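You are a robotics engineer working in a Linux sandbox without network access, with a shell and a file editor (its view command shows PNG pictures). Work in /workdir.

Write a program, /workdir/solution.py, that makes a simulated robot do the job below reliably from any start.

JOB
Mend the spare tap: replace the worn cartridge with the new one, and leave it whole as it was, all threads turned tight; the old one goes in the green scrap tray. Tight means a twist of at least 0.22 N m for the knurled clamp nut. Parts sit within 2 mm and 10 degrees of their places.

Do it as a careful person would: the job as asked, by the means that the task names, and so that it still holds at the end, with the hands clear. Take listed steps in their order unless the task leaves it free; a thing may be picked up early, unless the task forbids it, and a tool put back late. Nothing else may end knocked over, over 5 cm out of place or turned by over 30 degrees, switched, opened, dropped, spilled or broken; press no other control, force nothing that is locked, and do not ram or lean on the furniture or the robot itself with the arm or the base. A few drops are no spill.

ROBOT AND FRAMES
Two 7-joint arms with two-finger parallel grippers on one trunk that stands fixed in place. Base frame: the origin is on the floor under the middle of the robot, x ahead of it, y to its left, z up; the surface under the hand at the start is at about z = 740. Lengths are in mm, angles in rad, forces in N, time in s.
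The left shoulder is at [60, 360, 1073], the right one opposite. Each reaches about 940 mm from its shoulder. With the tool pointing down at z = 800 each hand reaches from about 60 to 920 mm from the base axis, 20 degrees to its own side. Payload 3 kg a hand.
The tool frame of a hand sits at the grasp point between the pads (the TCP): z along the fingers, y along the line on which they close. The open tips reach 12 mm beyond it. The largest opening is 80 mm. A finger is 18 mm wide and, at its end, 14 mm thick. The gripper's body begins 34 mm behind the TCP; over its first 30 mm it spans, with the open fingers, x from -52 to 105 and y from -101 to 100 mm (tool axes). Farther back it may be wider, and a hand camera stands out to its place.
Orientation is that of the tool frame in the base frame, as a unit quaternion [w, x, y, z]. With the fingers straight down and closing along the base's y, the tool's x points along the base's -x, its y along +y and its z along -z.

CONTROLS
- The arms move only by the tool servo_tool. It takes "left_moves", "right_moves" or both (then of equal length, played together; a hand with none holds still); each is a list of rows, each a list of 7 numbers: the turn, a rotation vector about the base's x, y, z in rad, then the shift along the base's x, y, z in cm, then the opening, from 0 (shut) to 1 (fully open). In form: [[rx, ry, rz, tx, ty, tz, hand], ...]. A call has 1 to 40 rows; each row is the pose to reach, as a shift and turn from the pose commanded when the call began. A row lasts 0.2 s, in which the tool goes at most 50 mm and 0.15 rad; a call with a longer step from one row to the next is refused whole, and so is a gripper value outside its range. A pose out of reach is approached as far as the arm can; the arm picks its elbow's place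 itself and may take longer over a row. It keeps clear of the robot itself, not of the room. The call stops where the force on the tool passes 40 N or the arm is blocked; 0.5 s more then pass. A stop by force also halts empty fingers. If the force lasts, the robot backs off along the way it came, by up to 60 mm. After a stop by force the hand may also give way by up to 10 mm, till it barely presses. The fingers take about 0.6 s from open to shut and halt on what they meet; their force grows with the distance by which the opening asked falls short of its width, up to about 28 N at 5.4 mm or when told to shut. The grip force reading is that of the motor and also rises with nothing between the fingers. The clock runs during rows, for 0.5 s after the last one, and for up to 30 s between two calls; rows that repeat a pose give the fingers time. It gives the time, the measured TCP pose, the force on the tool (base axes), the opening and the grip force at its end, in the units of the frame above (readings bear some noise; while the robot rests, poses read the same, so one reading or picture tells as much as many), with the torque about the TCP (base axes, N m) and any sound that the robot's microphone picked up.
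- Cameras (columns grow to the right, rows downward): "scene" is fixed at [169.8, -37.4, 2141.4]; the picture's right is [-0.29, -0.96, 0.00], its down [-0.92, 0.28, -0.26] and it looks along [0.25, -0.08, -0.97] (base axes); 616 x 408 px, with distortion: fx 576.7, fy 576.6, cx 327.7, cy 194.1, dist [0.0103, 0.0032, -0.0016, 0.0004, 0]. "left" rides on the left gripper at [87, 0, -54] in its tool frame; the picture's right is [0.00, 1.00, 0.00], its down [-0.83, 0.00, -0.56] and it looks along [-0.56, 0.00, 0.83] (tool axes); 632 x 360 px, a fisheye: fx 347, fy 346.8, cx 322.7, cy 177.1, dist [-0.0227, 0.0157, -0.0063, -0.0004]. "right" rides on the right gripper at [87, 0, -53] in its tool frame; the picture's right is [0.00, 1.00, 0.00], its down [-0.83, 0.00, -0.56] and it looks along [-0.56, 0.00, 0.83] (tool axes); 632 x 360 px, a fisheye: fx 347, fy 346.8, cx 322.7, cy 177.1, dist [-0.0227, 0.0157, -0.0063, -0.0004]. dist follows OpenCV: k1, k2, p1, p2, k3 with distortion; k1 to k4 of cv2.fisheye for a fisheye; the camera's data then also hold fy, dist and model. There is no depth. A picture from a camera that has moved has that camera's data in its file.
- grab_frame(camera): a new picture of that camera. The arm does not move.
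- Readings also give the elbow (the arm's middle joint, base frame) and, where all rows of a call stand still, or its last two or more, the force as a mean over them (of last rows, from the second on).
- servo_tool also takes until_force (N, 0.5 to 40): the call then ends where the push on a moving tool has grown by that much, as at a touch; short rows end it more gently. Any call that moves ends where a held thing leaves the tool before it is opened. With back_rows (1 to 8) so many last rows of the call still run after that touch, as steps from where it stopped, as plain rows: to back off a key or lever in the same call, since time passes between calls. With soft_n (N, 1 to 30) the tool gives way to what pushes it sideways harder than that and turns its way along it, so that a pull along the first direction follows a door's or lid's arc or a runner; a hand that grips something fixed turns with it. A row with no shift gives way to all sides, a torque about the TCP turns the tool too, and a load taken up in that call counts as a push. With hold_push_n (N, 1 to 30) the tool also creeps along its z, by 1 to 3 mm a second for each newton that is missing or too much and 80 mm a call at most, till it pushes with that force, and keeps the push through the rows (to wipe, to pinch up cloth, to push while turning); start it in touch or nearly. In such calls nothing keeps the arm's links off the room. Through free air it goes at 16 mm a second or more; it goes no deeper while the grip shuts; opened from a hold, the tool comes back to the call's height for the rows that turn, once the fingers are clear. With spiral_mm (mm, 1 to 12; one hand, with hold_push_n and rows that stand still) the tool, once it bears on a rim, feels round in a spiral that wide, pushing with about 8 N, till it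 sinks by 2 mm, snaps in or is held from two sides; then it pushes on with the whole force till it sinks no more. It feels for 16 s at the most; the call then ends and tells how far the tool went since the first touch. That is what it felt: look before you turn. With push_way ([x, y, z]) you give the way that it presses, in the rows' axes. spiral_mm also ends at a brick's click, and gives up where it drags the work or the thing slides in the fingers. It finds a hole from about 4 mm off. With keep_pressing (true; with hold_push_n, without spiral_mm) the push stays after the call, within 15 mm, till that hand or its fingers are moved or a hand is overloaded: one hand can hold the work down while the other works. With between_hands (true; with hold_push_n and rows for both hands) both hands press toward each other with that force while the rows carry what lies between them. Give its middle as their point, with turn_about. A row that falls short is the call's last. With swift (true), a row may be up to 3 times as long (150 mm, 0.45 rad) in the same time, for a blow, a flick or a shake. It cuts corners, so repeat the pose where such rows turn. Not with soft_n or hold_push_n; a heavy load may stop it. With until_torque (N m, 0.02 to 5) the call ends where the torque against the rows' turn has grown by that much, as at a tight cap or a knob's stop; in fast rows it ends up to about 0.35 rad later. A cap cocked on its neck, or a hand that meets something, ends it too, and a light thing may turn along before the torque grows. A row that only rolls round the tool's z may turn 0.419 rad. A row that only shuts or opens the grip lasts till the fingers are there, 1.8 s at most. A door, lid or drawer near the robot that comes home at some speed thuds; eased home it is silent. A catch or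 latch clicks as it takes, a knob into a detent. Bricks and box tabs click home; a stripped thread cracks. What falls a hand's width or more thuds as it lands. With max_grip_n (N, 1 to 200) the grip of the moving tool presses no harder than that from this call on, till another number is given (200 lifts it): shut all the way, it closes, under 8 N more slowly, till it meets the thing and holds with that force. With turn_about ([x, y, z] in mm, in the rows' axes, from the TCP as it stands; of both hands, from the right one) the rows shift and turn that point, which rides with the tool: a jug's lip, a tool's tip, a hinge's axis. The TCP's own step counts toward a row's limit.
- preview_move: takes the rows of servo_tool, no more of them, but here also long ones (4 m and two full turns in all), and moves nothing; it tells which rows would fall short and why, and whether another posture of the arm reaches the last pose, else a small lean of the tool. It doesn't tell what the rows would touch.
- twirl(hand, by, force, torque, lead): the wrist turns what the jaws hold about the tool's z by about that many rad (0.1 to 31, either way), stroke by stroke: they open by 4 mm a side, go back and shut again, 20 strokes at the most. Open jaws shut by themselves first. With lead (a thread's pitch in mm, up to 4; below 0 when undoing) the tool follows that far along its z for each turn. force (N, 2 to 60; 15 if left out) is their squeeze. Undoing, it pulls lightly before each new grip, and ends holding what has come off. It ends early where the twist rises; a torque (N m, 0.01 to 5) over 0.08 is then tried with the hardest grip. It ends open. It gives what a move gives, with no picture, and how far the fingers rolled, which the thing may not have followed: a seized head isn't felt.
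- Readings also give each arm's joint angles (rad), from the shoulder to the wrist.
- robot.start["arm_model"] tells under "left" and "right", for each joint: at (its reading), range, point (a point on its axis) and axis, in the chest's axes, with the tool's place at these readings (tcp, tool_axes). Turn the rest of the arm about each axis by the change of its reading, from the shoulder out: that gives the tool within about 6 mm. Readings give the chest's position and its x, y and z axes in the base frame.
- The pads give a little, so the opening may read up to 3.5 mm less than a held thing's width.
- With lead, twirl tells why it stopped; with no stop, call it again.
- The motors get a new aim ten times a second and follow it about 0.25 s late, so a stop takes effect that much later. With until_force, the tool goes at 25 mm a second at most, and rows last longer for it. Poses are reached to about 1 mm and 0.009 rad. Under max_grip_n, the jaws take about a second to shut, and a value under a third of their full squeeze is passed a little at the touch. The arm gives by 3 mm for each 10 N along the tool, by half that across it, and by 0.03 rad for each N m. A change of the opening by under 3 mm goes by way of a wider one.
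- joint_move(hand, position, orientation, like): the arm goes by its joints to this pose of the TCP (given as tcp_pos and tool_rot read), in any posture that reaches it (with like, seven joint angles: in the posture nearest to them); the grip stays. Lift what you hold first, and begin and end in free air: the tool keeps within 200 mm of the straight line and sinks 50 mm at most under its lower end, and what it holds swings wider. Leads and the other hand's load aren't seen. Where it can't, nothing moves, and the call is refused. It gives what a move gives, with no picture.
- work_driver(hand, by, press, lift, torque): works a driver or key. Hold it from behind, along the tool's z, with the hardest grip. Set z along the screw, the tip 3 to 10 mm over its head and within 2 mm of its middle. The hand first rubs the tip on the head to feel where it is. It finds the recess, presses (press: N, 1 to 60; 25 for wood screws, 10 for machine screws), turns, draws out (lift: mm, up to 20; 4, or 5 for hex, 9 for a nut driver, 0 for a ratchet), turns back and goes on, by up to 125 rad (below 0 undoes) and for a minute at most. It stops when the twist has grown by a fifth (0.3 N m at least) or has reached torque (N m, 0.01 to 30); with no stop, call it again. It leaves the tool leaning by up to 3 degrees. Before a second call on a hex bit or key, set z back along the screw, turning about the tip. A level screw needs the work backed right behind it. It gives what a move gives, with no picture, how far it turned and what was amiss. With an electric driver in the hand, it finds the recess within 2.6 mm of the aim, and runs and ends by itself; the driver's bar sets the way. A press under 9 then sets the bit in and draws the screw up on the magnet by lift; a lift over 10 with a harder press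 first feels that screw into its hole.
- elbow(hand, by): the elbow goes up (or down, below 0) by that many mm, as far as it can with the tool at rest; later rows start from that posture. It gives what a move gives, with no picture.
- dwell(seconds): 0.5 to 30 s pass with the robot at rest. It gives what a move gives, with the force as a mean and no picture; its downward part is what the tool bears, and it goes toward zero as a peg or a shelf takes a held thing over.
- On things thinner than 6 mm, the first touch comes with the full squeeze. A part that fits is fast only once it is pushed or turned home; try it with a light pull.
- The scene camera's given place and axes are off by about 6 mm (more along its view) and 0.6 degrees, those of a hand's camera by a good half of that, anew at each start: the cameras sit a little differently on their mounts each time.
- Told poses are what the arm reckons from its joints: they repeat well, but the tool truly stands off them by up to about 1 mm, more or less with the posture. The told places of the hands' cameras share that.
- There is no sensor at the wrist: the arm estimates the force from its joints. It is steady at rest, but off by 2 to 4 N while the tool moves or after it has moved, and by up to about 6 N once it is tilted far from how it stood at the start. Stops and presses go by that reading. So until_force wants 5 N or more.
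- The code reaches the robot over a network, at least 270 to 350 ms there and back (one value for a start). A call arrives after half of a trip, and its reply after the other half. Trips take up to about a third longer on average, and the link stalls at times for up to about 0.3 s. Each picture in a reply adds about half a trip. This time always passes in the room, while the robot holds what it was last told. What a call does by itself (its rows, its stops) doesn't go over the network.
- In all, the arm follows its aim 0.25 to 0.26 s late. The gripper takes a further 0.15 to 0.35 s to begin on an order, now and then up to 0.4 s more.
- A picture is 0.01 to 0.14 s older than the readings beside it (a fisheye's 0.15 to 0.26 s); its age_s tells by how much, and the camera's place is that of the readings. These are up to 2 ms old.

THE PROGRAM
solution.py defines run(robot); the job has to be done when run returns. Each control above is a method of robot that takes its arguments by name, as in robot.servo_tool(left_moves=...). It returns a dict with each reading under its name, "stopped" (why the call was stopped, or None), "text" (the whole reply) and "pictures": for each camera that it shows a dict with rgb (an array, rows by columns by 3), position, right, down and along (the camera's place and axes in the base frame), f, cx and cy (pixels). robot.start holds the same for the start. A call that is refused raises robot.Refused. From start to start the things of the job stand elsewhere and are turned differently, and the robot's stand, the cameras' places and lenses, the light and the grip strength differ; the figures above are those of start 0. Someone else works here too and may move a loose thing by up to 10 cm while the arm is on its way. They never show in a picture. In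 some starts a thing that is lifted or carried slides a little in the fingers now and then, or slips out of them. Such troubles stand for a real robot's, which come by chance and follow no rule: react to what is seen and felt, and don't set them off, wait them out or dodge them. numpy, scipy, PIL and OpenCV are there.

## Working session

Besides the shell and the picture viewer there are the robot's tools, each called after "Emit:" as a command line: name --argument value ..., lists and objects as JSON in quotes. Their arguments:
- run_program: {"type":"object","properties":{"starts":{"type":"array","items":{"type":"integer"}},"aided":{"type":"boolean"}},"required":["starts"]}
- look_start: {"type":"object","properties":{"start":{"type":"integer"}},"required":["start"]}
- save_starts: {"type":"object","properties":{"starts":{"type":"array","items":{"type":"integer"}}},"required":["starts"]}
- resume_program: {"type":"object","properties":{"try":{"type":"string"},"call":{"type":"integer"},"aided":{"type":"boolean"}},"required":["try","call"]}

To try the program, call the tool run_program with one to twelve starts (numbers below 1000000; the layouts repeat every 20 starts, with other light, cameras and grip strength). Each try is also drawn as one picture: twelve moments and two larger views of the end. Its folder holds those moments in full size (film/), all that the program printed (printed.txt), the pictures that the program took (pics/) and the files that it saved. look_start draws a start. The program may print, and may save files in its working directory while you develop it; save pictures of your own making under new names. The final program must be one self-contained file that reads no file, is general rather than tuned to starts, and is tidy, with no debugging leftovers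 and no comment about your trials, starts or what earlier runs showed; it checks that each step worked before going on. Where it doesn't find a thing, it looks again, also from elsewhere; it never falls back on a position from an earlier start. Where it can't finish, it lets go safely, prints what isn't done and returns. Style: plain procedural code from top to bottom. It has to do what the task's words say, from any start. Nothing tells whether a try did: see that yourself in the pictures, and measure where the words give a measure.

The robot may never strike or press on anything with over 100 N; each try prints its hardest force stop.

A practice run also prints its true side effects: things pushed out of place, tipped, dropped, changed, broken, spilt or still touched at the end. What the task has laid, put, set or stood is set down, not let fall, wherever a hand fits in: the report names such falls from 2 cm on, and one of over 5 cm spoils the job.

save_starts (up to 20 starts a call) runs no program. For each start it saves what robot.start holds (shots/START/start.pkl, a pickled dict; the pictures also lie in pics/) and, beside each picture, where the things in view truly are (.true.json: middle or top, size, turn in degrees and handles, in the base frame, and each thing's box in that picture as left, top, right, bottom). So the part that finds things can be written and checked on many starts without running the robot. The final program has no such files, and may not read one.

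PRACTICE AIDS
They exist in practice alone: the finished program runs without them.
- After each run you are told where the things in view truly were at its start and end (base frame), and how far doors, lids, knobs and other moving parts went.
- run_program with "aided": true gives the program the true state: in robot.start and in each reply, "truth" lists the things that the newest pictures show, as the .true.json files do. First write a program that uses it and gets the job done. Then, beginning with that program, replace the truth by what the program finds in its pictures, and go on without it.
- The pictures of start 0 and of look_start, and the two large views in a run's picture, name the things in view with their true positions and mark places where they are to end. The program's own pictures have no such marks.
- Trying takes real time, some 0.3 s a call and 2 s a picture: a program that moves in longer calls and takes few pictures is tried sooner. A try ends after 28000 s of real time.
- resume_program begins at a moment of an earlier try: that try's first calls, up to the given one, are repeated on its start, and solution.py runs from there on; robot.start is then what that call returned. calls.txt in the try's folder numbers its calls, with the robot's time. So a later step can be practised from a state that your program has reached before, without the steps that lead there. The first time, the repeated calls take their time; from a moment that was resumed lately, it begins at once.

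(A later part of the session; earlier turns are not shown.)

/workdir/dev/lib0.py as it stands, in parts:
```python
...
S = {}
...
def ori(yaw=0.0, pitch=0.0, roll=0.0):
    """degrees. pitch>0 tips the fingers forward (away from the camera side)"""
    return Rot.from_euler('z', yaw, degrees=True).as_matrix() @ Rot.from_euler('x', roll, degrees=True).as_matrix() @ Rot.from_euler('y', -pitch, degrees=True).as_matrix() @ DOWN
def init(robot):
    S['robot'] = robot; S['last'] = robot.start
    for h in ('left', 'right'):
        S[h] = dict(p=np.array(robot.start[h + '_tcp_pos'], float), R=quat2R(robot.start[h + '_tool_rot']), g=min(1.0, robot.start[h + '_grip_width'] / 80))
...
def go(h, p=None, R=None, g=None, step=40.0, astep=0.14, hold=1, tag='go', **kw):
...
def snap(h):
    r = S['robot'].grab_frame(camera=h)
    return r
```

Emit:
run_program --starts '[0]' --aided true

```text
start 0: the program ran to its end; ended at 32 s after 22 calls; force stops 0; side effects: none; picture: runs/002_start0/film.png
truly, at the start (base frame, mm): new cartridge middle [442.0, -17.0, 779.0], turned 126.0 degrees; spare tap lever middle [526.0, -187.0, 902.0], turned -90.0 degrees; brass dome middle [560.0, -187.0, 869.0], turned -90.0 degrees; green scrap tray top [677.0, -4.0, 744.0], turned 94.0 degrees; spare tap body middle [560.0, -225.0, 808.0], turned -90.0 degrees; blue jet middle [525.0, 158.0, 757.0], turned -90.0 degrees; blue jet middle [485.0, 158.0, 757.0], turned -90.0 degrees; tap leaflet middle [789.0, -294.0, 888.0], turned -93.0 degrees; white jet middle [525.0, 203.0, 757.0], turned -90.0 degrees; white jet middle [485.0, 203.0, 757.0], turned -90.0 degrees; white jet middle [525.0, 248.0, 757.0], turned -90.0 degrees; white jet middle [485.0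, 248.0, 757.0], turned -90.0 degrees; jet holder middle [505.0, 203.0, 747.0], turned -90.0 degrees; knurled hub nut middle [615.0, 128.0, 749.0], turned -90.0 degrees; salt strainer middle [615.0, 198.0, 756.0], turned -90.0 degrees; salt cap middle [705.0, 178.0, 756.0], turned -90.0 degrees
truly, at the end (base frame, mm): new cartridge middle [442.0, -17.0, 779.0], turned 126.0 degrees; spare tap lever middle [526.0, -187.0, 902.0], turned -90.0 degrees; brass dome middle [560.0, -187.0, 869.0], turned -90.0 degrees; green scrap tray top [677.0, -4.0, 744.0], turned 94.0 degrees; spare tap body middle [560.0, -225.0, 808.0], turned -90.0 degrees; tap leaflet middle [789.0, -294.0, 888.0], turned -93.0 degrees; white jet middle [485.0, 248.0, 757.0], turned -90.0 degrees; white jet middle [525.0, 248.0, 757.0], turned -90.0 degrees; white jet middle [485.0, 203.0, 757.0], turned -90.0 degrees; spray arm middle [495.0, 463.0, 749.0], turned -90.0 degrees; white jet middle [525.0, 203.0, 757.0], turned -90.0 degrees; jet holder middle [505.0, 203.0, 747.0], turned -90.0 degrees; blue jet middle [485.0, 158.0, 757.0], turned -90.0 degrees; pump impeller middle [615.0, 278.0, 754.0], turned -90.0 degrees; blue jet middle [525.0, 158.0, 757.0], turned -90.0 degrees; dishwasher sump middle [655.0, 463.0, 815.0], turned -90.0 degrees
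es: [0.065, -0.272, 0.072, 2.293, 0.021, 1.119, 0.124]
right_elbow: [54.0, -353.9, 1399.0]
right joints allow a turn about the tool's z of: [2.094, -3.84]
chest position: [-0.1, -0.1, 1072.8]
chest axes: [[1.0, 0.0001, 0.0], [-0.0001, 1.0, 0.0], [0.0, 0.0, 1.0]]
dict_keys(['stopped', 'text', 'clock', 'left_tcp_pos', 'left_tool_rot', 'left_force', 'left_torque', 'left_grip_width', 'left_grasp_force', 'left_joint angles', 'left_elbow', 'right_tcp_pos', 'right_tool_rot', 'right_force', 'right_torque', 'right_grip_width', 'right_grasp_force', 'right_joint angles', 'right_elbow', "right joints allow a turn about the tool's z of", 'chest position', 'chest axes', 'truth', 'pictures']) dict_keys([])
go             t=5.8 p=[ 713.7 -190.4 1019.5] ypr=[ -0.   -0.1 -40. ] F=[-1.6, 0.8, 0.2] T=[-0.19, 0.14, -0.11] w=80.0 gf=0.1 q7=1.00 stop=None 
go             t=8.4 p=[ 713.8 -400.9 1019.8] ypr=[ -0.   -0.1 -40. ] F=[-1.6, -0.3, -0.5] T=[-0.01, 0.09, -0.04] w=80.0 gf=0.1 q7=0.18 stop=None 
taken
dict_keys(['stopped', 'text', 'taken', 'truth', 'pictures']) dict_keys(['right'])
go             t=11.2 p=[ 725.9 -427.1  969. ] ypr=[  0.4   0.  -24.7] F=[-1.5, 1.2, 0.9] T=[-0.12, 0.03, -0.13] w=80.0 gf=0.0 q7=0.02 stop=stopped in row 4 (right hand): the arm was blocked (forearm on something outside); the commanded pose is now the measured one 
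go             t=13.3 p=[ 734.1 -345.5  927.5] ypr=[ -0.   0. -12.] F=[-0.4, -0.3, 0.4] T=[-0.14, -0.02, -0.07] w=80.0 gf=0.0 q7=0.19 stop=None 
go             t=15.5 p=[ 734.6 -239.8  927.3] ypr=[ -0.    0.  -12.1] F=[-1.7, 0.8, -0.8] T=[-0.16, -0.2, -0.08] w=80.0 gf=0.1 q7=0.39 stop=None 
go             t=17.7 p=[ 734.6 -139.3  927.4] ypr=[  0.    0.1 -12.1] F=[0.0, 1.2, -1.7] T=[-0.17, -0.04, -0.16] w=80.0 gf=0.1 q7=0.55 stop=None 
go             t=20.8 p=[ 520.3 -293.6 1099.9] ypr=[-0.1  0.1 -0.2] F=[-1.7, 1.3, 0.0] T=[-0.15, -0.22, 0.0] w=80.0 gf=0.1 q7=0.07 stop=None 
go             t=23.7 p=[427.8 -16.  874. ] ypr=[-0.  0.  0.] F=[-1.5, 0.7, -0.9] T=[-0.04, -0.09, 0.05] w=80.0 gf=0.0 q7=0.95 stop=None 
go             t=26.4 p=[ 546.5 -187.4  985.5] ypr=[-0.1  0.   0. ] F=[0.1, 0.7, -0.3] T=[-0.19, -0.03, -0.03] w=80.0 gf=0.0 q7=0.35 stop=None 
go             t=29.0 p=[ 493.9 -186.2  960.5] ypr=[  0.1  -0.1 -35. ] F=[-0.9, 0.9, -0.1] T=[-0.11, 0.08, -0.07] w=80.0 gf=0.0 q7=0.98 stop=None 
go             t=31.7 p=[ 519.5 -294.  1099.8] ypr=[-0.1  0.1  0.1] F=[0.2, 1.3, -1.2] T=[-0.2, 0.14, -0.03] w=80.0 gf=0.1 q7=0.13 stop=None
```

```bash
cd /workdir; ls runs/002_start0 runs/002_start0/*; cat runs/002_start0/calls.txt | cut -c1-200; python3 -c "
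import cv2,glob,numpy as np
f=sorted(glob.glob('runs/002_start0/pics/*right.png'));print(f)
ims=[cv2.resize(cv2.imread(a)[::-1,::-1],None,fx=1.5,fy=1.5,interpolation=cv2.INTER_CUBIC) for a in f]
ims=ims[-9:]
cv2.imwrite('dev/a.png',np.vstack([np.hstack(ims[0:2]),np.hstack([ims[5],ims[4]]),np.hstack([ims[3],ims[2]])]))
cv2.imwrite('dev/b.png',np.vstack([np.hstack(ims[6:8]),np.hstack([ims[8],ims[8]*0])]))
"
```

```text
runs/002_start0/calls.txt
runs/002_start0/film.png
runs/002_start0/printed.txt
runs/002_start0/solution.py

runs/002_start0:
calls.txt
film
film.png
pics
printed.txt
solution.py

runs/002_start0/film:
00_0s.png
01_6s.png
02_6s.png
03_11s.png
04_11s.png
05_18s.png
06_18s.png
07_24s.png
08_24s.png
09_29s.png
10_29s.png
11_32s.png

runs/002_start0/pics:
000_left.json
000_left.png
000_right.json
000_right.png
000_scene.json
000_scene.png
005_right.json
005_right.png
007_right.json
007_right.png
010_right.json
010_right.png
012_right.json
012_right.png
014_right.json
014_right.png
017_right.json
017_right.png
021_right.json
021_right.png
023_right.json
023_right.png
026_right.json
026_right.png
1 2.1 s servo_tool
2 3.6 s servo_tool
3 5.8 s servo_tool
4 6.1 s grab_frame
5 8.4 s servo_tool
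6 8.7 s grab_frame
7 11.2 s servo_tool
8 11.5 s grab_frame
9 13.3 s servo_tool
10 13.6 s grab_frame
11 15.5 s servo_tool
12 15.8 s grab_frame
13 17.7 s servo_tool
14 18.0 s grab_frame
15 20.8 s servo_tool
16 23.7 s servo_tool
17 24.0 s grab_frame
18 26.4 s servo_tool
19 26.7 s grab_frame
20 29.0 s servo_tool
21 29.3 s grab_frame
22 31.7 s servo_tool
['runs/002_start0/pics/000_right.png', 'runs/002_start0/pics/005_right.png', 'runs/002_start0/pics/007_right.png', 'runs/002_start0/pics/010_right.png', 'runs/002_start0/pics/012_right.png', 'runs/002_start0/pics/014_right.png', 'runs/002_start0/pics/017_right.png', 'runs/002_start0/pics/021_right.png', 'runs/002_start0/pics/023_right.png', 'runs/002_start0/pics/026_right.png']
```

View /workdir/dev/a.png

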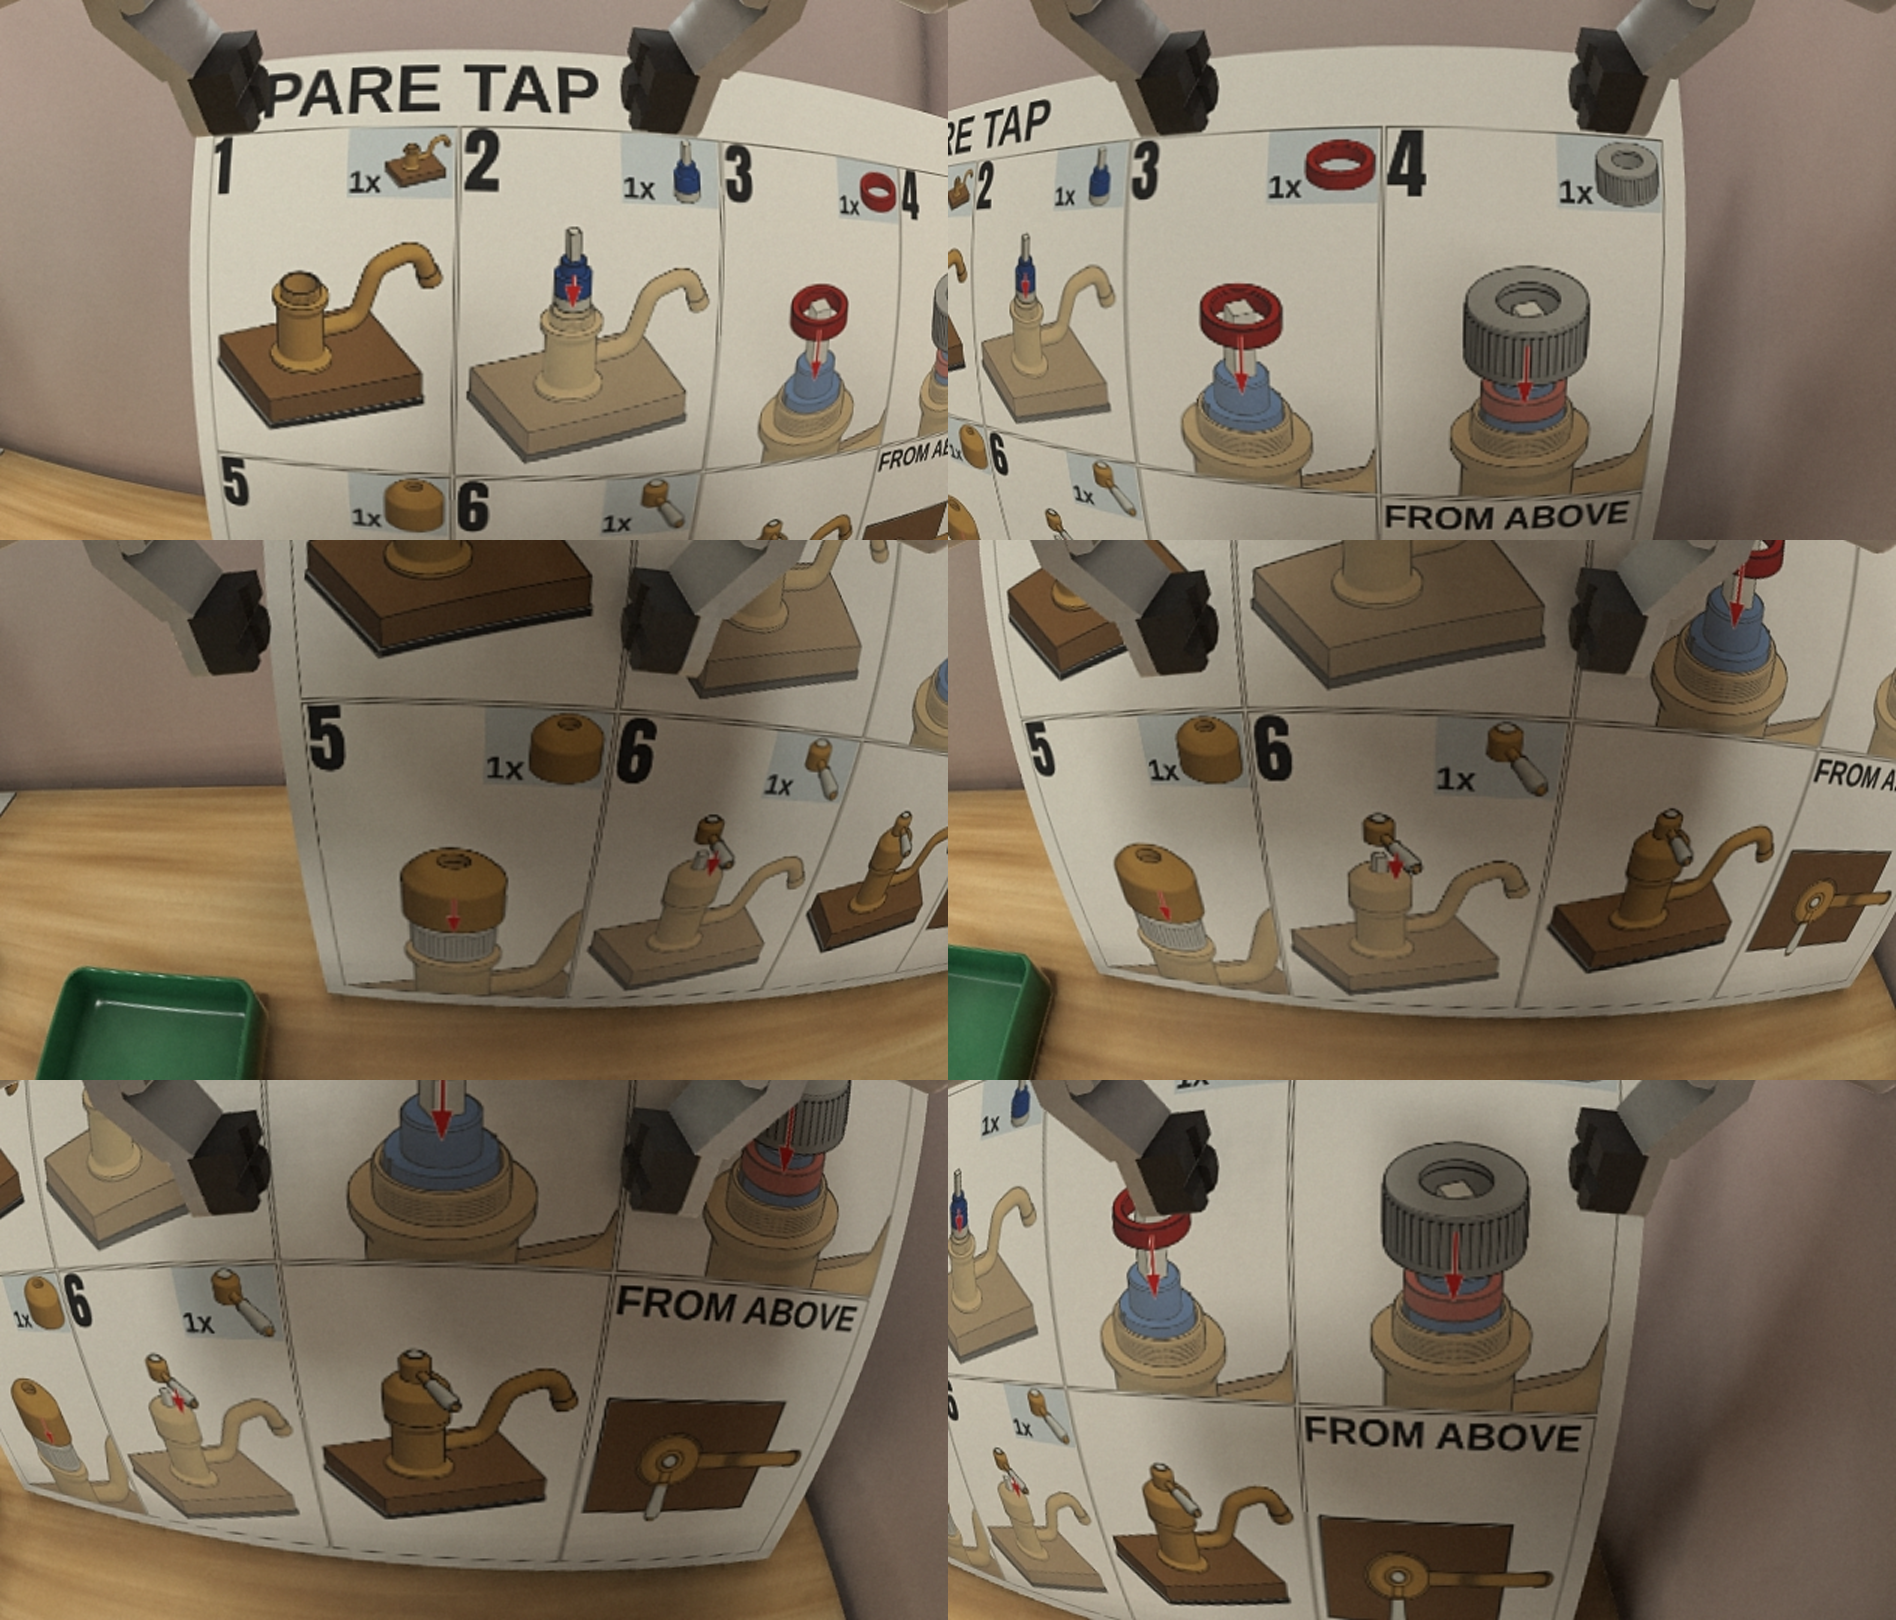

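View /workdir/dev/b.png

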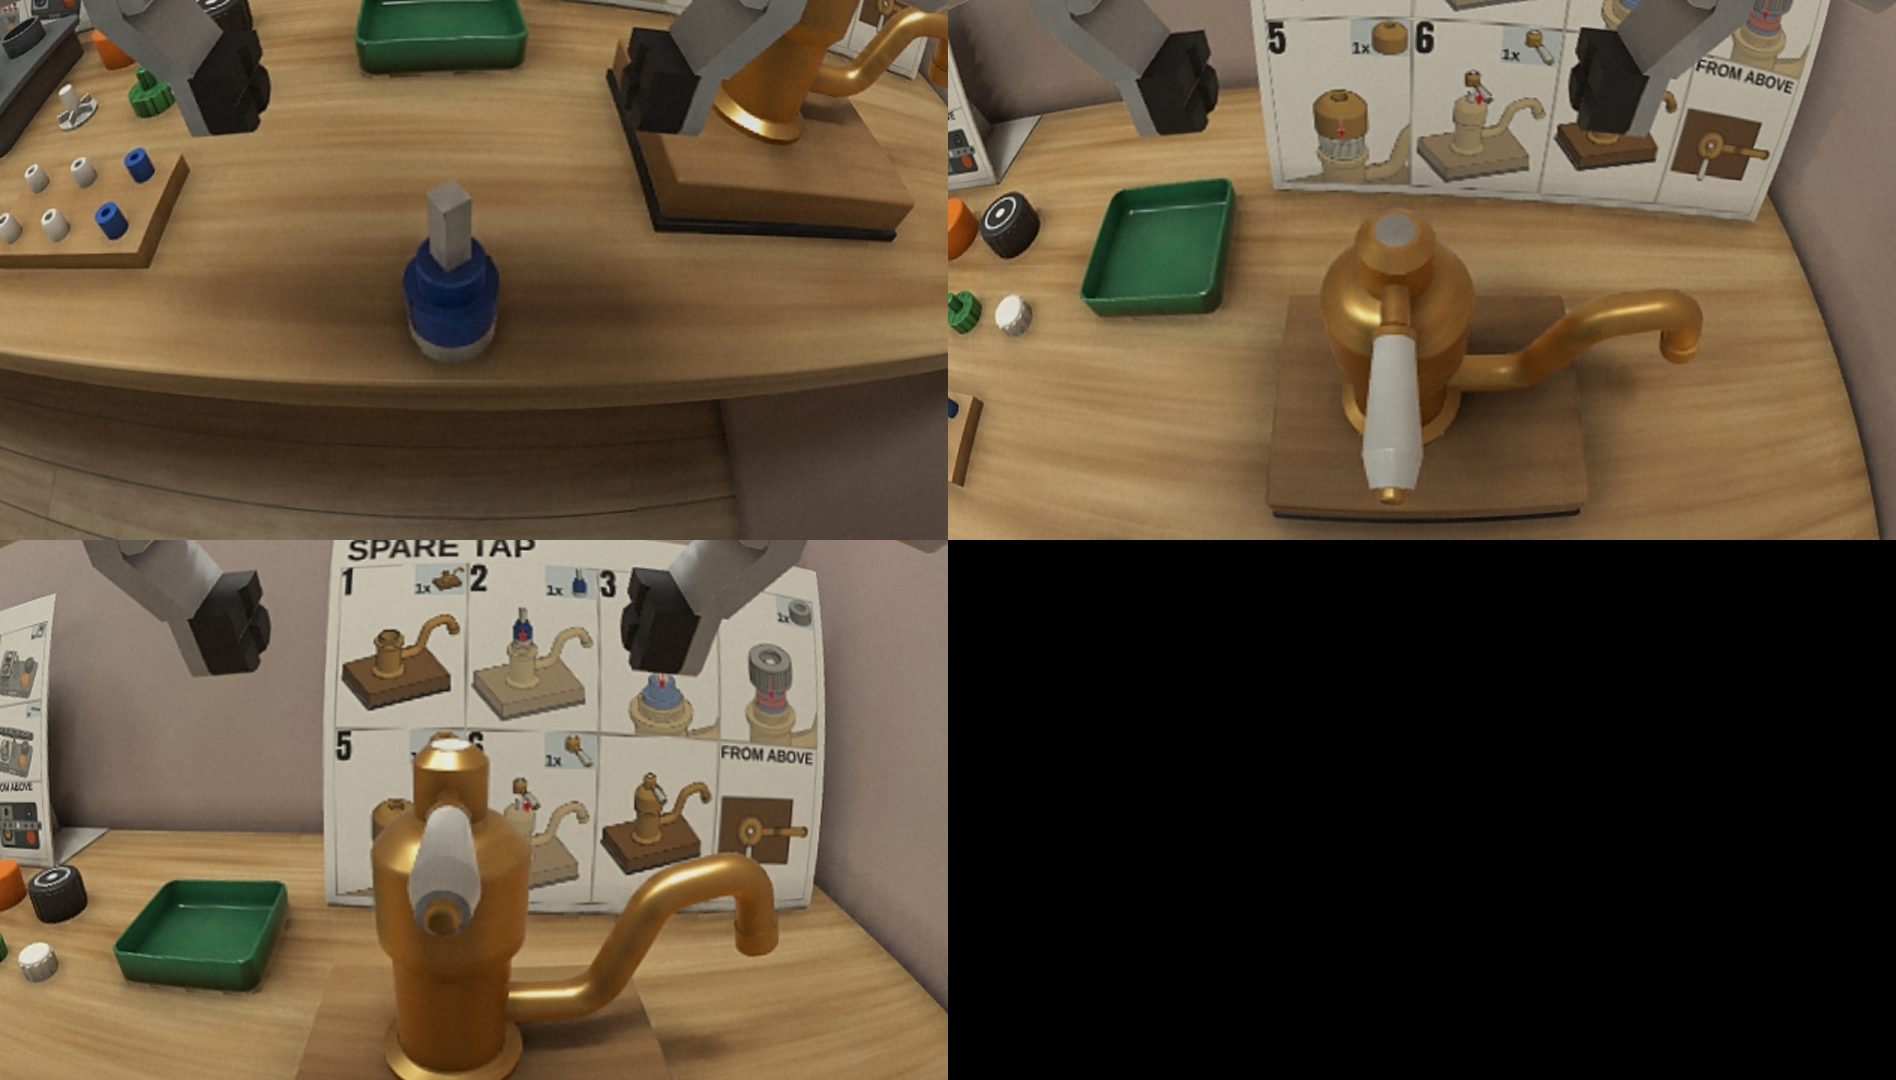

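View /workdir/runs/002_start0/film.png

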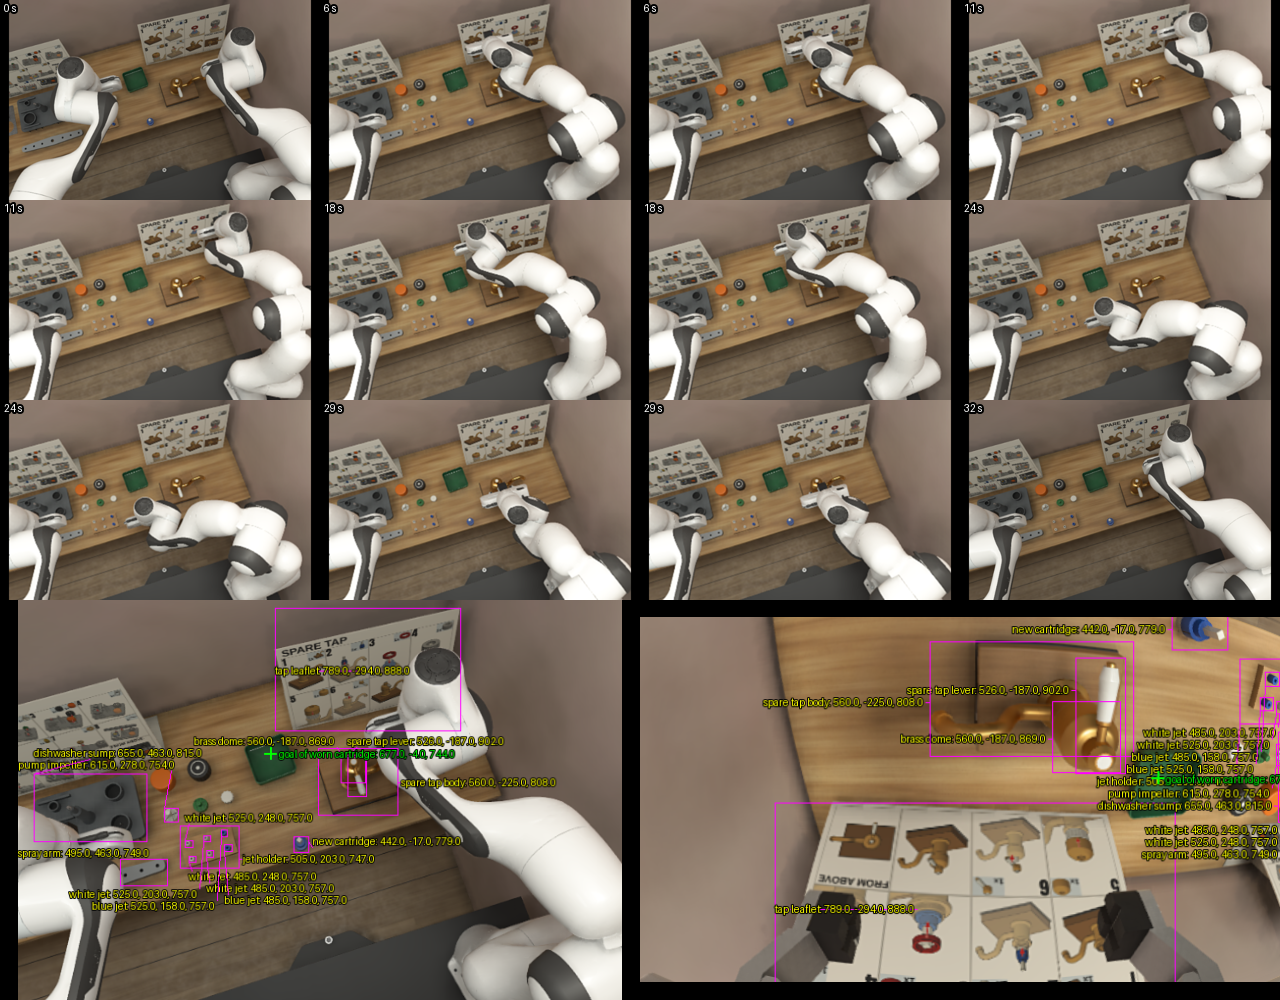

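```bash
cd /workdir; cat >> dev/lib0.py <<'EOF'
def truth(r, names=('tap','cartridge','ring','nut','dome','tray')):
    for t in r.get('truth', []):
        if any(n in t['name'] for n in names) and 'leaflet' not in t['name'] and 'hub' not in t['name']:
            print('   ', {k: v for k, v in t.items() if k != 'box'})
def snapt(h='right'):
    r = snap(h); truth(r); return r
def grip(h, g, tag='grip', **kw):
    return go(h, g=g, hold=2, tag=tag, **kw)
EOF
cat > dev/e2.py <<'EOF'
def run(robot):
    init(robot)
    h='right'
    go('left',[450,350,1147])
    T=np.array([560,-187,0.])
    go(h,T+[0,0,1000],ori(),g=0.6)
    go(h,T+[0,0,903],step=20)
    snapt()
    grip(h,0)
    snapt()
    for z in (905,907,910,915,920,930,960):
        go(h,T+[0,0,z],step=2,hold=3)
    snapt()
    snapt('scene')
EOF
cat dev/lib0.py dev/e2.py > solution.py
cat > dev/mont.py <<'EOF'
import sys,cv2,glob,numpy as np,os
# usage: mont.py run [idx list|all] [scale] [cols]
run=sorted(glob.glob('/workdir/runs/'+sys.argv[1]+'*'))[-1]
f=[a for a in sorted(glob.glob(run+'/pics/*.png')) if not os.path.basename(a).startswith('000')]
if len(sys.argv)>2 and sys.argv[2]!='all':
    f=eval('f['+sys.argv[2]+']') if ':' in sys.argv[2] else [f[int(i)] for i in sys.argv[2].split(',')]
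sc=float(sys.argv[3]) if len(sys.argv)>3 else 1.0
cols=int(sys.argv[4]) if len(sys.argv)>4 else 2
crop=eval(sys.argv[5]) if len(sys.argv)>5 else None
ims=[]
for a in f:
    im=cv2.imread(a)
    if 'scene' in a: im=cv2.resize(im,(632,360))
    else: im=im[::-1,::-1]
    if crop: im=im[crop[1]:crop[3],crop[0]:crop[2]]
    im=cv2.resize(im,None,fx=sc,fy=sc,interpolation=cv2.INTER_CUBIC if sc>1 else cv2.INTER_AREA)
    cv2.putText(im,os.path.basename(a)[:-4],(3,15),0,0.5,(0,255,255),1); ims.append(im)
while len(ims)%cols: ims.append(ims[0]*0)
cv2.imwrite('/workdir/dev/a.png',np.vstack([np.hstack(ims[i:i+cols]) for i in range(0,len(ims),cols)]))
print(len(f),'pictures')
EOF
```

```text
(no output)
```

Emit:
run_program --starts '[0]' --aided true

```text
start 0: the program ran to its end; ended at 26 s after 15 calls; force stops 0; side effects: tp lever is still touched; picture: runs/003_start0/film.png
truly, at the start (base frame, mm): new cartridge middle [442.0, -17.0, 779.0], turned 126.0 degrees; spare tap lever middle [526.0, -187.0, 902.0], turned -90.0 degrees; brass dome middle [560.0, -187.0, 869.0], turned -90.0 degrees; green scrap tray top [677.0, -4.0, 744.0], turned 94.0 degrees; spare tap body middle [560.0, -225.0, 808.0], turned -90.0 degrees; blue jet middle [525.0, 158.0, 757.0], turned -90.0 degrees; blue jet middle [485.0, 158.0, 757.0], turned -90.0 degrees; tap leaflet middle [789.0, -294.0, 888.0], turned -93.0 degrees; white jet middle [525.0, 203.0, 757.0], turned -90.0 degrees; white jet middle [485.0, 203.0, 757.0], turned -90.0 degrees; white jet middle [525.0, 248.0, 757.0], turned -90.0 degrees; white jet middle [485.0, 248.0, 757.0], turned -90.0 degrees; jet holder middle [505.0, 203.0, 747.0], turned -90.0 degrees; knurled hub nut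 middle [615.0, 128.0, 749.0], turned -90.0 degrees; salt strainer middle [615.0, 198.0, 756.0], turned -90.0 degrees; salt cap middle [705.0, 178.0, 756.0], turned -90.0 degrees
truly, at the end (base frame, mm): new cartridge middle [442.0, -17.0, 779.0], turned 126.0 degrees; spare tap lever middle [527.0, -188.0, 958.0], turned -90.0 degrees; brass dome middle [560.0, -187.0, 869.0], turned -90.0 degrees; green scrap tray top [677.0, -4.0, 744.0], turned 94.0 degrees; spare tap body middle [560.0, -225.0, 808.0], turned -90.0 degrees; tap leaflet middle [789.0, -294.0, 888.0], turned -93.0 degrees; green scrap tray middle [677.0, -4.0, 754.0], turned 94.0 degrees; knurled hub nut middle [615.0, 128.0, 749.0], turned -90.0 degrees; blue jet middle [525.0, 158.0, 757.0], turned -90.0 degrees; white jet middle [485.0, 248.0, 757.0], turned -90.0 degrees; blue jet middle [485.0, 158.0, 757.0], turned -90.0 degrees; white jet middle [525.0, 248.0, 757.0], turned -90.0 degrees; white jet middle [485.0, 203.0, 757.0], turned -90.0 degrees; spray arm middle [495.0, 463.0, 749.0], turned -90.0 degrees; white jet middle [525.0, 203.0, 757.0], turned -90.0 degrees; jet holder middle [505.0, 203.0, 747.0], turned -90.0 degrees
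ypr=[ 0.1 -0.  -0.2] F=[-1.2, 0.6, -0.7] T=[-0.17, -0.1, -0.02] w=25.4 gf=28.2 q7=0.37 stop=None 
go             t=14.3 p=[ 559.5 -186.9  909.4] ypr=[ 0.1 -0.  -0.2] F=[-0.3, 0.3, -0.8] T=[-0.21, 0.02, -0.1] w=25.4 gf=28.1 q7=0.37 stop=None 
go             t=16.3 p=[ 559.5 -186.7  914.3] ypr=[ 0.1 -0.  -0.2] F=[-1.0, 1.0, -1.4] T=[-0.2, -0.1, -0.1] w=25.4 gf=27.9 q7=0.37 stop=None 
go             t=18.3 p=[ 559.6 -187.   919.8] ypr=[ 0.1 -0.  -0.2] F=[-0.2, 1.3, -2.6] T=[-0.19, -0.03, -0.17] w=25.4 gf=28.1 q7=0.37 stop=None 
go             t=20.7 p=[ 559.8 -187.2  930.2] ypr=[ 0.1 -0.  -0.2] F=[-1.6, 1.6, -1.6] T=[-0.23, -0.21, -0.12] w=25.4 gf=28.0 q7=0.36 stop=None 
go             t=25.1 p=[ 560.  -187.4  959.5] ypr=[ 0.1 -0.  -0.2] F=[-0.8, -0.3, -1.1] T=[-0.01, -0.02, -0.11] w=25.4 gf=27.7 q7=0.35 stop=None 
    {'name': 'new cartridge', 'centre': [442.0, -17.0, 779.0], 'size': [35.0, 35.0, 78.0], 'yaw': 126.0, 'tilt': 0, 'foot_top_z': [740.0, 818.0]}
    {'name': 'spare tap lever', 'centre': [527.0, -188.0, 957.0], 'size': [26.0, 93.0, 24.0], 'yaw': -90.0, 'tilt': 3, 'foot_top_z': [943.0, 972.0]}
    {'name': 'brass dome', 'centre': [560.0, -187.0, 869.0], 'size': [57.0, 57.0, 43.0], 'yaw': -90.0, 'tilt': 0, 'foot_top_z': [847.0, 890.0]}
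    {'name': 'green scrap tray', 'top': [677.0, -4.0, 744.0], 'size': [104.0, 104.0], 'yaw': 94.0}
    {'name': 'spare tap body', 'centre': [560.0, -225.0, 808.0], 'size': [220.0, 134.0, 137.0], 'yaw': -90.0, 'tilt': 0, 'foot_top_z': [740.0, 877.0]}
    {'name': 'green scrap tray', 'centre': [677.0, -4.0, 754.0], 'size': [110.0, 110.0, 28.0], 'yaw': 94.0, 'tilt': 0, 'foot_top_z': [740.0, 768.0]}
    {'name': 'new cartridge', 'centre': [442.0, -17.0, 779.0], 'size': [35.0, 35.0, 78.0], 'yaw': 126.0, 'tilt': 0, 'foot_top_z': [740.0, 818.0]}
    {'name': 'spare tap lever', 'centre': [527.0, -188.0, 957.0], 'size': [26.0, 93.0, 24.0], 'yaw': -90.0, 'tilt': 3, 'foot_top_z': [943.0, 972.0]}
    {'name': 'brass dome', 'centre': [560.0, -187.0, 869.0], 'size': [57.0, 57.0, 43.0], 'yaw': -90.0, 'tilt': 0, 'foot_top_z': [847.0, 890.0]}
    {'name': 'green scrap tray', 'top': [677.0, -4.0, 744.0], 'size': [104.0, 104.0], 'yaw': 94.0}
    {'name': 'spare tap body', 'centre': [560.0, -225.0, 808.0], 'size': [220.0, 134.0, 137.0], 'yaw': -90.0, 'tilt': 0, 'foot_top_z': [740.0, 877.0]}
    {'name': 'green scrap tray', 'centre': [677.0, -4.0, 754.0], 'size': [110.0, 110.0, 28.0], 'yaw': 94.0, 'tilt': 0, 'foot_top_z': [740.0, 768.0]}
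```

```bash
cd /workdir; grep -v "^  " runs/003_start0/printed.txt; python3 dev/mont.py 003 all 1.2
```

```text
go             t=2.1 p=[ 449.5  350.1 1146.9] ypr=[-0.   0.  -0.1] F=[0.5, 1.3, 0.1] T=[-0.31, -0.02, 0.07] w=80.0 gf=0.0 q7=0.09 stop=None 
go             t=4.4 p=[ 559.7 -187.  1000.1] ypr=[ 0.1 -0.  -0.1] F=[-0.8, -0.1, 1.3] T=[-0.06, -0.01, -0.1] w=48.0 gf=0.1 q7=0.34 stop=None 
go             t=6.4 p=[ 559.7 -186.7  903.3] ypr=[ 0.1 -0.  -0.1] F=[0.1, -0.3, 0.3] T=[-0.09, -0.1, -0.12] w=48.0 gf=0.1 q7=0.38 stop=None 
grip           t=8.8 p=[ 559.7 -186.8  903.4] ypr=[ 0.1 -0.  -0.2] F=[0.2, 0.1, 0.7] T=[-0.07, -0.09, -0.04] w=25.4 gf=28.0 q7=0.38 stop=None 
go             t=10.9 p=[ 559.6 -186.9  904.7] ypr=[ 0.1 -0.  -0.2] F=[-0.5, 0.8, 0.0] T=[-0.15, -0.06, -0.09] w=25.4 gf=27.8 q7=0.37 stop=None 
go             t=12.5 p=[ 559.4 -186.5  906.2] ypr=[ 0.1 -0.  -0.2] F=[-1.2, 0.6, -0.7] T=[-0.17, -0.1, -0.02] w=25.4 gf=28.2 q7=0.37 stop=None 
go             t=14.3 p=[ 559.5 -186.9  909.4] ypr=[ 0.1 -0.  -0.2] F=[-0.3, 0.3, -0.8] T=[-0.21, 0.02, -0.1] w=25.4 gf=28.1 q7=0.37 stop=None 
go             t=16.3 p=[ 559.5 -186.7  914.3] ypr=[ 0.1 -0.  -0.2] F=[-1.0, 1.0, -1.4] T=[-0.2, -0.1, -0.1] w=25.4 gf=27.9 q7=0.37 stop=None 
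go             t=18.3 p=[ 559.6 -187.   919.8] ypr=[ 0.1 -0.  -0.2] F=[-0.2, 1.3, -2.6] T=[-0.19, -0.03, -0.17] w=25.4 gf=28.1 q7=0.37 stop=None 
go             t=20.7 p=[ 559.8 -187.2  930.2] ypr=[ 0.1 -0.  -0.2] F=[-1.6, 1.6, -1.6] T=[-0.23, -0.21, -0.12] w=25.4 gf=28.0 q7=0.36 stop=None 
go             t=25.1 p=[ 560.  -187.4  959.5] ypr=[ 0.1 -0.  -0.2] F=[-0.8, -0.3, -1.1] T=[-0.01, -0.02, -0.11] w=25.4 gf=27.7 q7=0.35 stop=None 
4 pictures
```

View /workdir/dev/a.png

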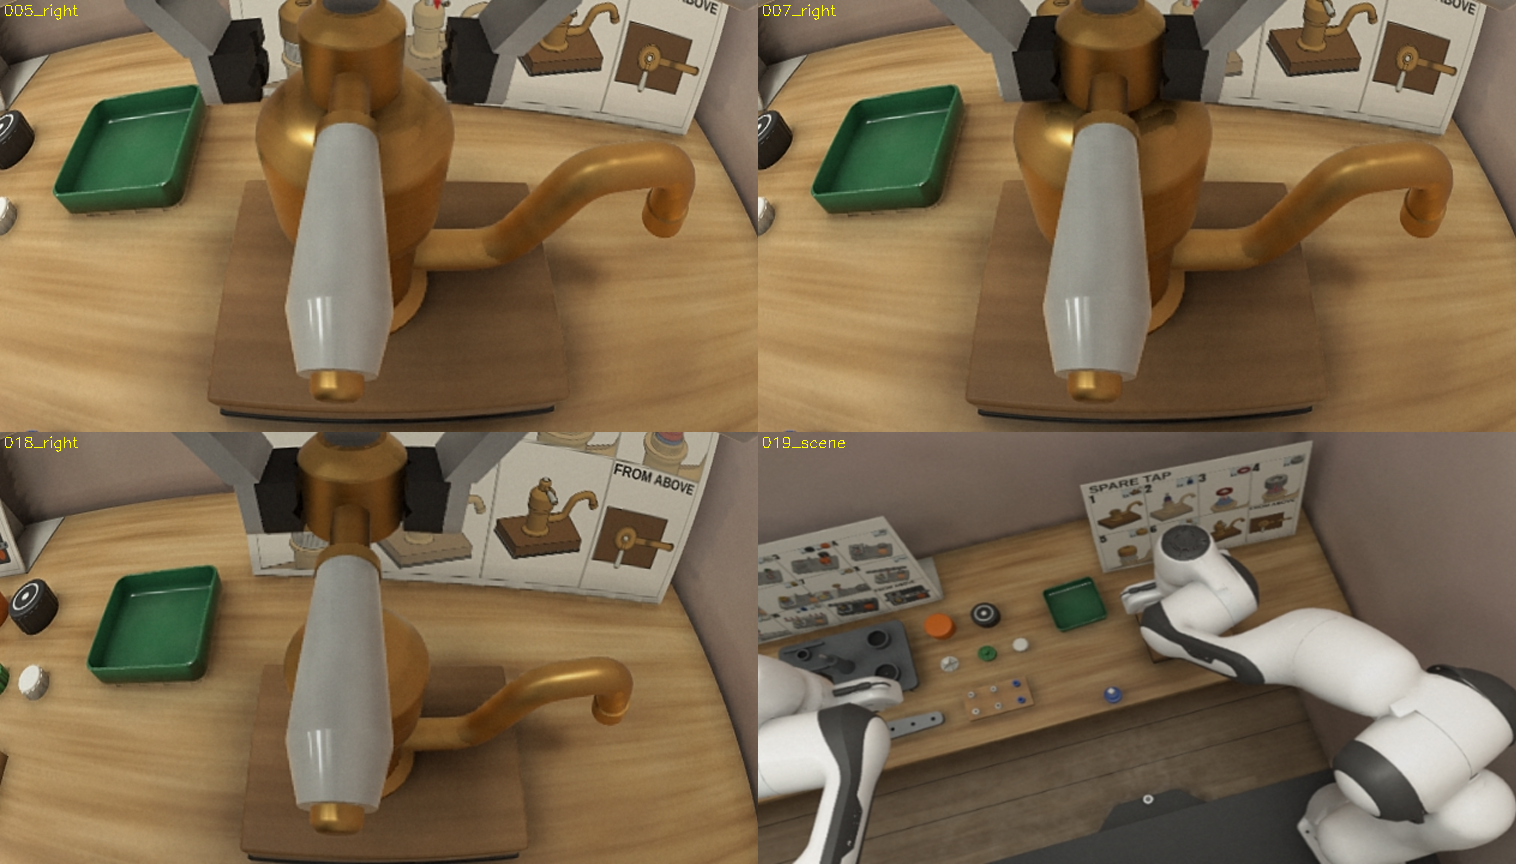

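```bash
cd /workdir; cat > dev/e3.py <<'EOF'
def run(robot):
    init(robot)
    h='right'; S[h]['g']=0; S[h]['R']=ori()
    T=np.array([560,-187,0.])
    go(h,[590,-40,960])
    snap(h)
    go(h,[590,-40,765])
    go(h,[590,-40,750],step=2,until_force=5)
    snapt()
    grip(h,0.6)
    go(h,[590,-40,860])
    snapt()
    go(h,[590,-40,980],g=1)
    go(h,T+[0,0,980])
    snapt()
    go(h,T+[0,0,930])
    snapt()
    go(h,T+[0,0,866],step=20)
    grip(h,0)
    snapt()
    for z in (868,871,876,886,900,950):
        r=go(h,T+[0,0,z],step=3,hold=3)
        if r['right_force'][2]<-8: break
    snapt()
EOF
cat dev/lib0.py dev/e3.py > solution.py; cat runs/003_start0/calls.txt | tail -3
```

```text
13 25.1 s servo_tool
14 25.4 s grab_frame
15 25.8 s grab_frame
```

Emit:
resume_program --try "003_start0" --call 13 --aided true

```text
start 0: the program ran to its end; ended at 61 s after 23 calls; force stops 0; side effects: tp dome is still touched; picture: runs/004_start0/film.png
truly, at the start (base frame, mm): new cartridge middle [442.0, -17.0, 779.0], turned 126.0 degrees; spare tap lever middle [526.0, -187.0, 902.0], turned -90.0 degrees; brass dome middle [560.0, -187.0, 869.0], turned -90.0 degrees; green scrap tray top [677.0, -4.0, 744.0], turned 94.0 degrees; spare tap body middle [560.0, -225.0, 808.0], turned -90.0 degrees; blue jet middle [525.0, 158.0, 757.0], turned -90.0 degrees; blue jet middle [485.0, 158.0, 757.0], turned -90.0 degrees; tap leaflet middle [789.0, -294.0, 888.0], turned -93.0 degrees; white jet middle [525.0, 203.0, 757.0], turned -90.0 degrees; white jet middle [485.0, 203.0, 757.0], turned -90.0 degrees; white jet middle [525.0, 248.0, 757.0], turned -90.0 degrees; white jet middle [485.0, 248.0, 757.0], turned -90.0 degrees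; jet holder middle [505.0, 203.0, 747.0], turned -90.0 degrees; knurled hub nut middle [615.0, 128.0, 749.0], turned -90.0 degrees; salt strainer middle [615.0, 198.0, 756.0], turned -90.0 degrees; salt cap middle [705.0, 178.0, 756.0], turned -90.0 degrees
truly, at the end (base frame, mm): new cartridge middle [442.0, -17.0, 779.0], turned 126.0 degrees; spare tap lever middle [557.0, -40.0, 752.0], turned -90.0 degrees; knurled clamp nut middle [560.0, -187.0, 863.0], turned -90.0 degrees; brass dome middle [559.0, -188.0, 945.0], turned -90.0 degrees; worn cartridge middle [560.0, -187.0, 868.0], turned -90.0 degrees; green scrap tray top [677.0, -4.0, 744.0], turned 94.0 degrees; spare tap body middle [560.0, -225.0, 808.0], turned -90.0 degrees; tap leaflet middle [789.0, -294.0, 888.0], turned -93.0 degrees; green scrap tray middle [677.0, -4.0, 754.0], turned 94.0 degrees; knurled hub nut middle [615.0, 128.0, 749.0], turned -90.0 degrees; blue jet middle [525.0, 158.0, 757.0], turned -90.0 degrees; blue jet middle [485.0, 158.0, 757.0], turned -90.0 degrees; white jet middle [485.0, 248.0, 757.0], turned -90.0 degrees; white jet middle [525.0, 248.0, 757.0], turned -90.0 degrees; white jet middle [485.0, 203.0, 757.0], turned -90.0 degrees; spray arm middle [495.0, 463.0, 749.0], turned -90.0 degrees
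e': [560.0, -187.0, 868.0], 'size': [35.0, 35.0, 78.0], 'yaw': -90.0, 'tilt': 0, 'foot_top_z': [829.0, 907.0]}
    {'name': 'green scrap tray', 'top': [677.0, -4.0, 744.0], 'size': [104.0, 104.0], 'yaw': 94.0}
    {'name': 'spare tap body', 'centre': [560.0, -225.0, 808.0], 'size': [220.0, 134.0, 137.0], 'yaw': -90.0, 'tilt': 0, 'foot_top_z': [740.0, 877.0]}
    {'name': 'green scrap tray', 'centre': [677.0, -4.0, 754.0], 'size': [110.0, 110.0, 28.0], 'yaw': 94.0, 'tilt': 0, 'foot_top_z': [740.0, 768.0]}
go             t=47.7 p=[ 561.  -186.5  873.5] ypr=[ 0.1  0.2 -0.5] F=[-2.5, -0.5, 13.3] T=[-0.02, -0.13, 0.07] w=56.8 gf=27.8 q7=0.38 stop=None 
go             t=49.3 p=[ 560.6 -186.4  873.5] ypr=[ 0.1  0.2 -0.1] F=[0.4, 0.6, 6.3] T=[-0.03, -0.02, 0.0] w=56.8 gf=27.8 q7=0.38 stop=None 
go             t=51.0 p=[ 560.2 -186.5  875.5] ypr=[0.1 0.2 0.1] F=[2.0, 2.4, -1.1] T=[-0.18, -0.03, -0.07] w=56.8 gf=28.0 q7=0.38 stop=None 
go             t=53.2 p=[ 560.4 -187.   884.6] ypr=[0.2 0.2 0.2] F=[2.1, 4.1, -3.8] T=[-0.25, -0.05, -0.1] w=56.8 gf=27.9 q7=0.37 stop=None 
go             t=55.6 p=[ 560.4 -186.8  899. ] ypr=[0.1 0.3 0.2] F=[2.1, 3.2, -3.9] T=[-0.03, -0.04, -0.11] w=56.8 gf=28.1 q7=0.36 stop=None 
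go             t=60.4 p=[ 559.7 -187.3  949.9] ypr=[0.1 0.2 0.2] F=[0.6, 1.1, -2.3] T=[-0.22, 0.17, -0.05] w=56.8 gf=27.9 q7=0.35 stop=None 
    {'name': 'new cartridge', 'centre': [442.0, -17.0, 779.0], 'size': [35.0, 35.0, 78.0], 'yaw': 126.0, 'tilt': 0, 'foot_top_z': [740.0, 818.0]}
    {'name': 'spare tap lever', 'centre': [557.0, -40.0, 752.0], 'size': [26.0, 93.0, 24.0], 'yaw': -90.0, 'tilt': 0, 'foot_top_z': [740.0, 764.0]}
    {'name': 'knurled clamp nut', 'centre': [560.0, -187.0, 863.0], 'size': [49.0, 49.0, 26.0], 'yaw': -90.0, 'tilt': 0, 'foot_top_z': [850.0, 876.0]}
    {'name': 'brass dome', 'centre': [559.0, -188.0, 945.0], 'size': [57.0, 57.0, 43.0], 'yaw': -90.0, 'tilt': 0, 'foot_top_z': [923.0, 967.0]}
    {'name': 'worn cartridge', 'centre': [560.0, -187.0, 868.0], 'size': [35.0, 35.0, 78.0], 'yaw': -90.0, 'tilt': 0, 'foot_top_z': [829.0, 907.0]}
    {'name': 'green scrap tray', 'top': [677.0, -4.0, 744.0], 'size': [104.0, 104.0], 'yaw': 94.0}
    {'name': 'spare tap body', 'centre': [560.0, -225.0, 808.0], 'size': [220.0, 134.0, 137.0], 'yaw': -90.0, 'tilt': 0, 'foot_top_z': [740.0, 877.0]}
    {'name': 'green scrap tray', 'centre': [677.0, -4.0, 754.0], 'size': [110.0, 110.0, 28.0], 'yaw': 94.0, 'tilt': 0, 'foot_top_z': [740.0, 768.0]}
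```

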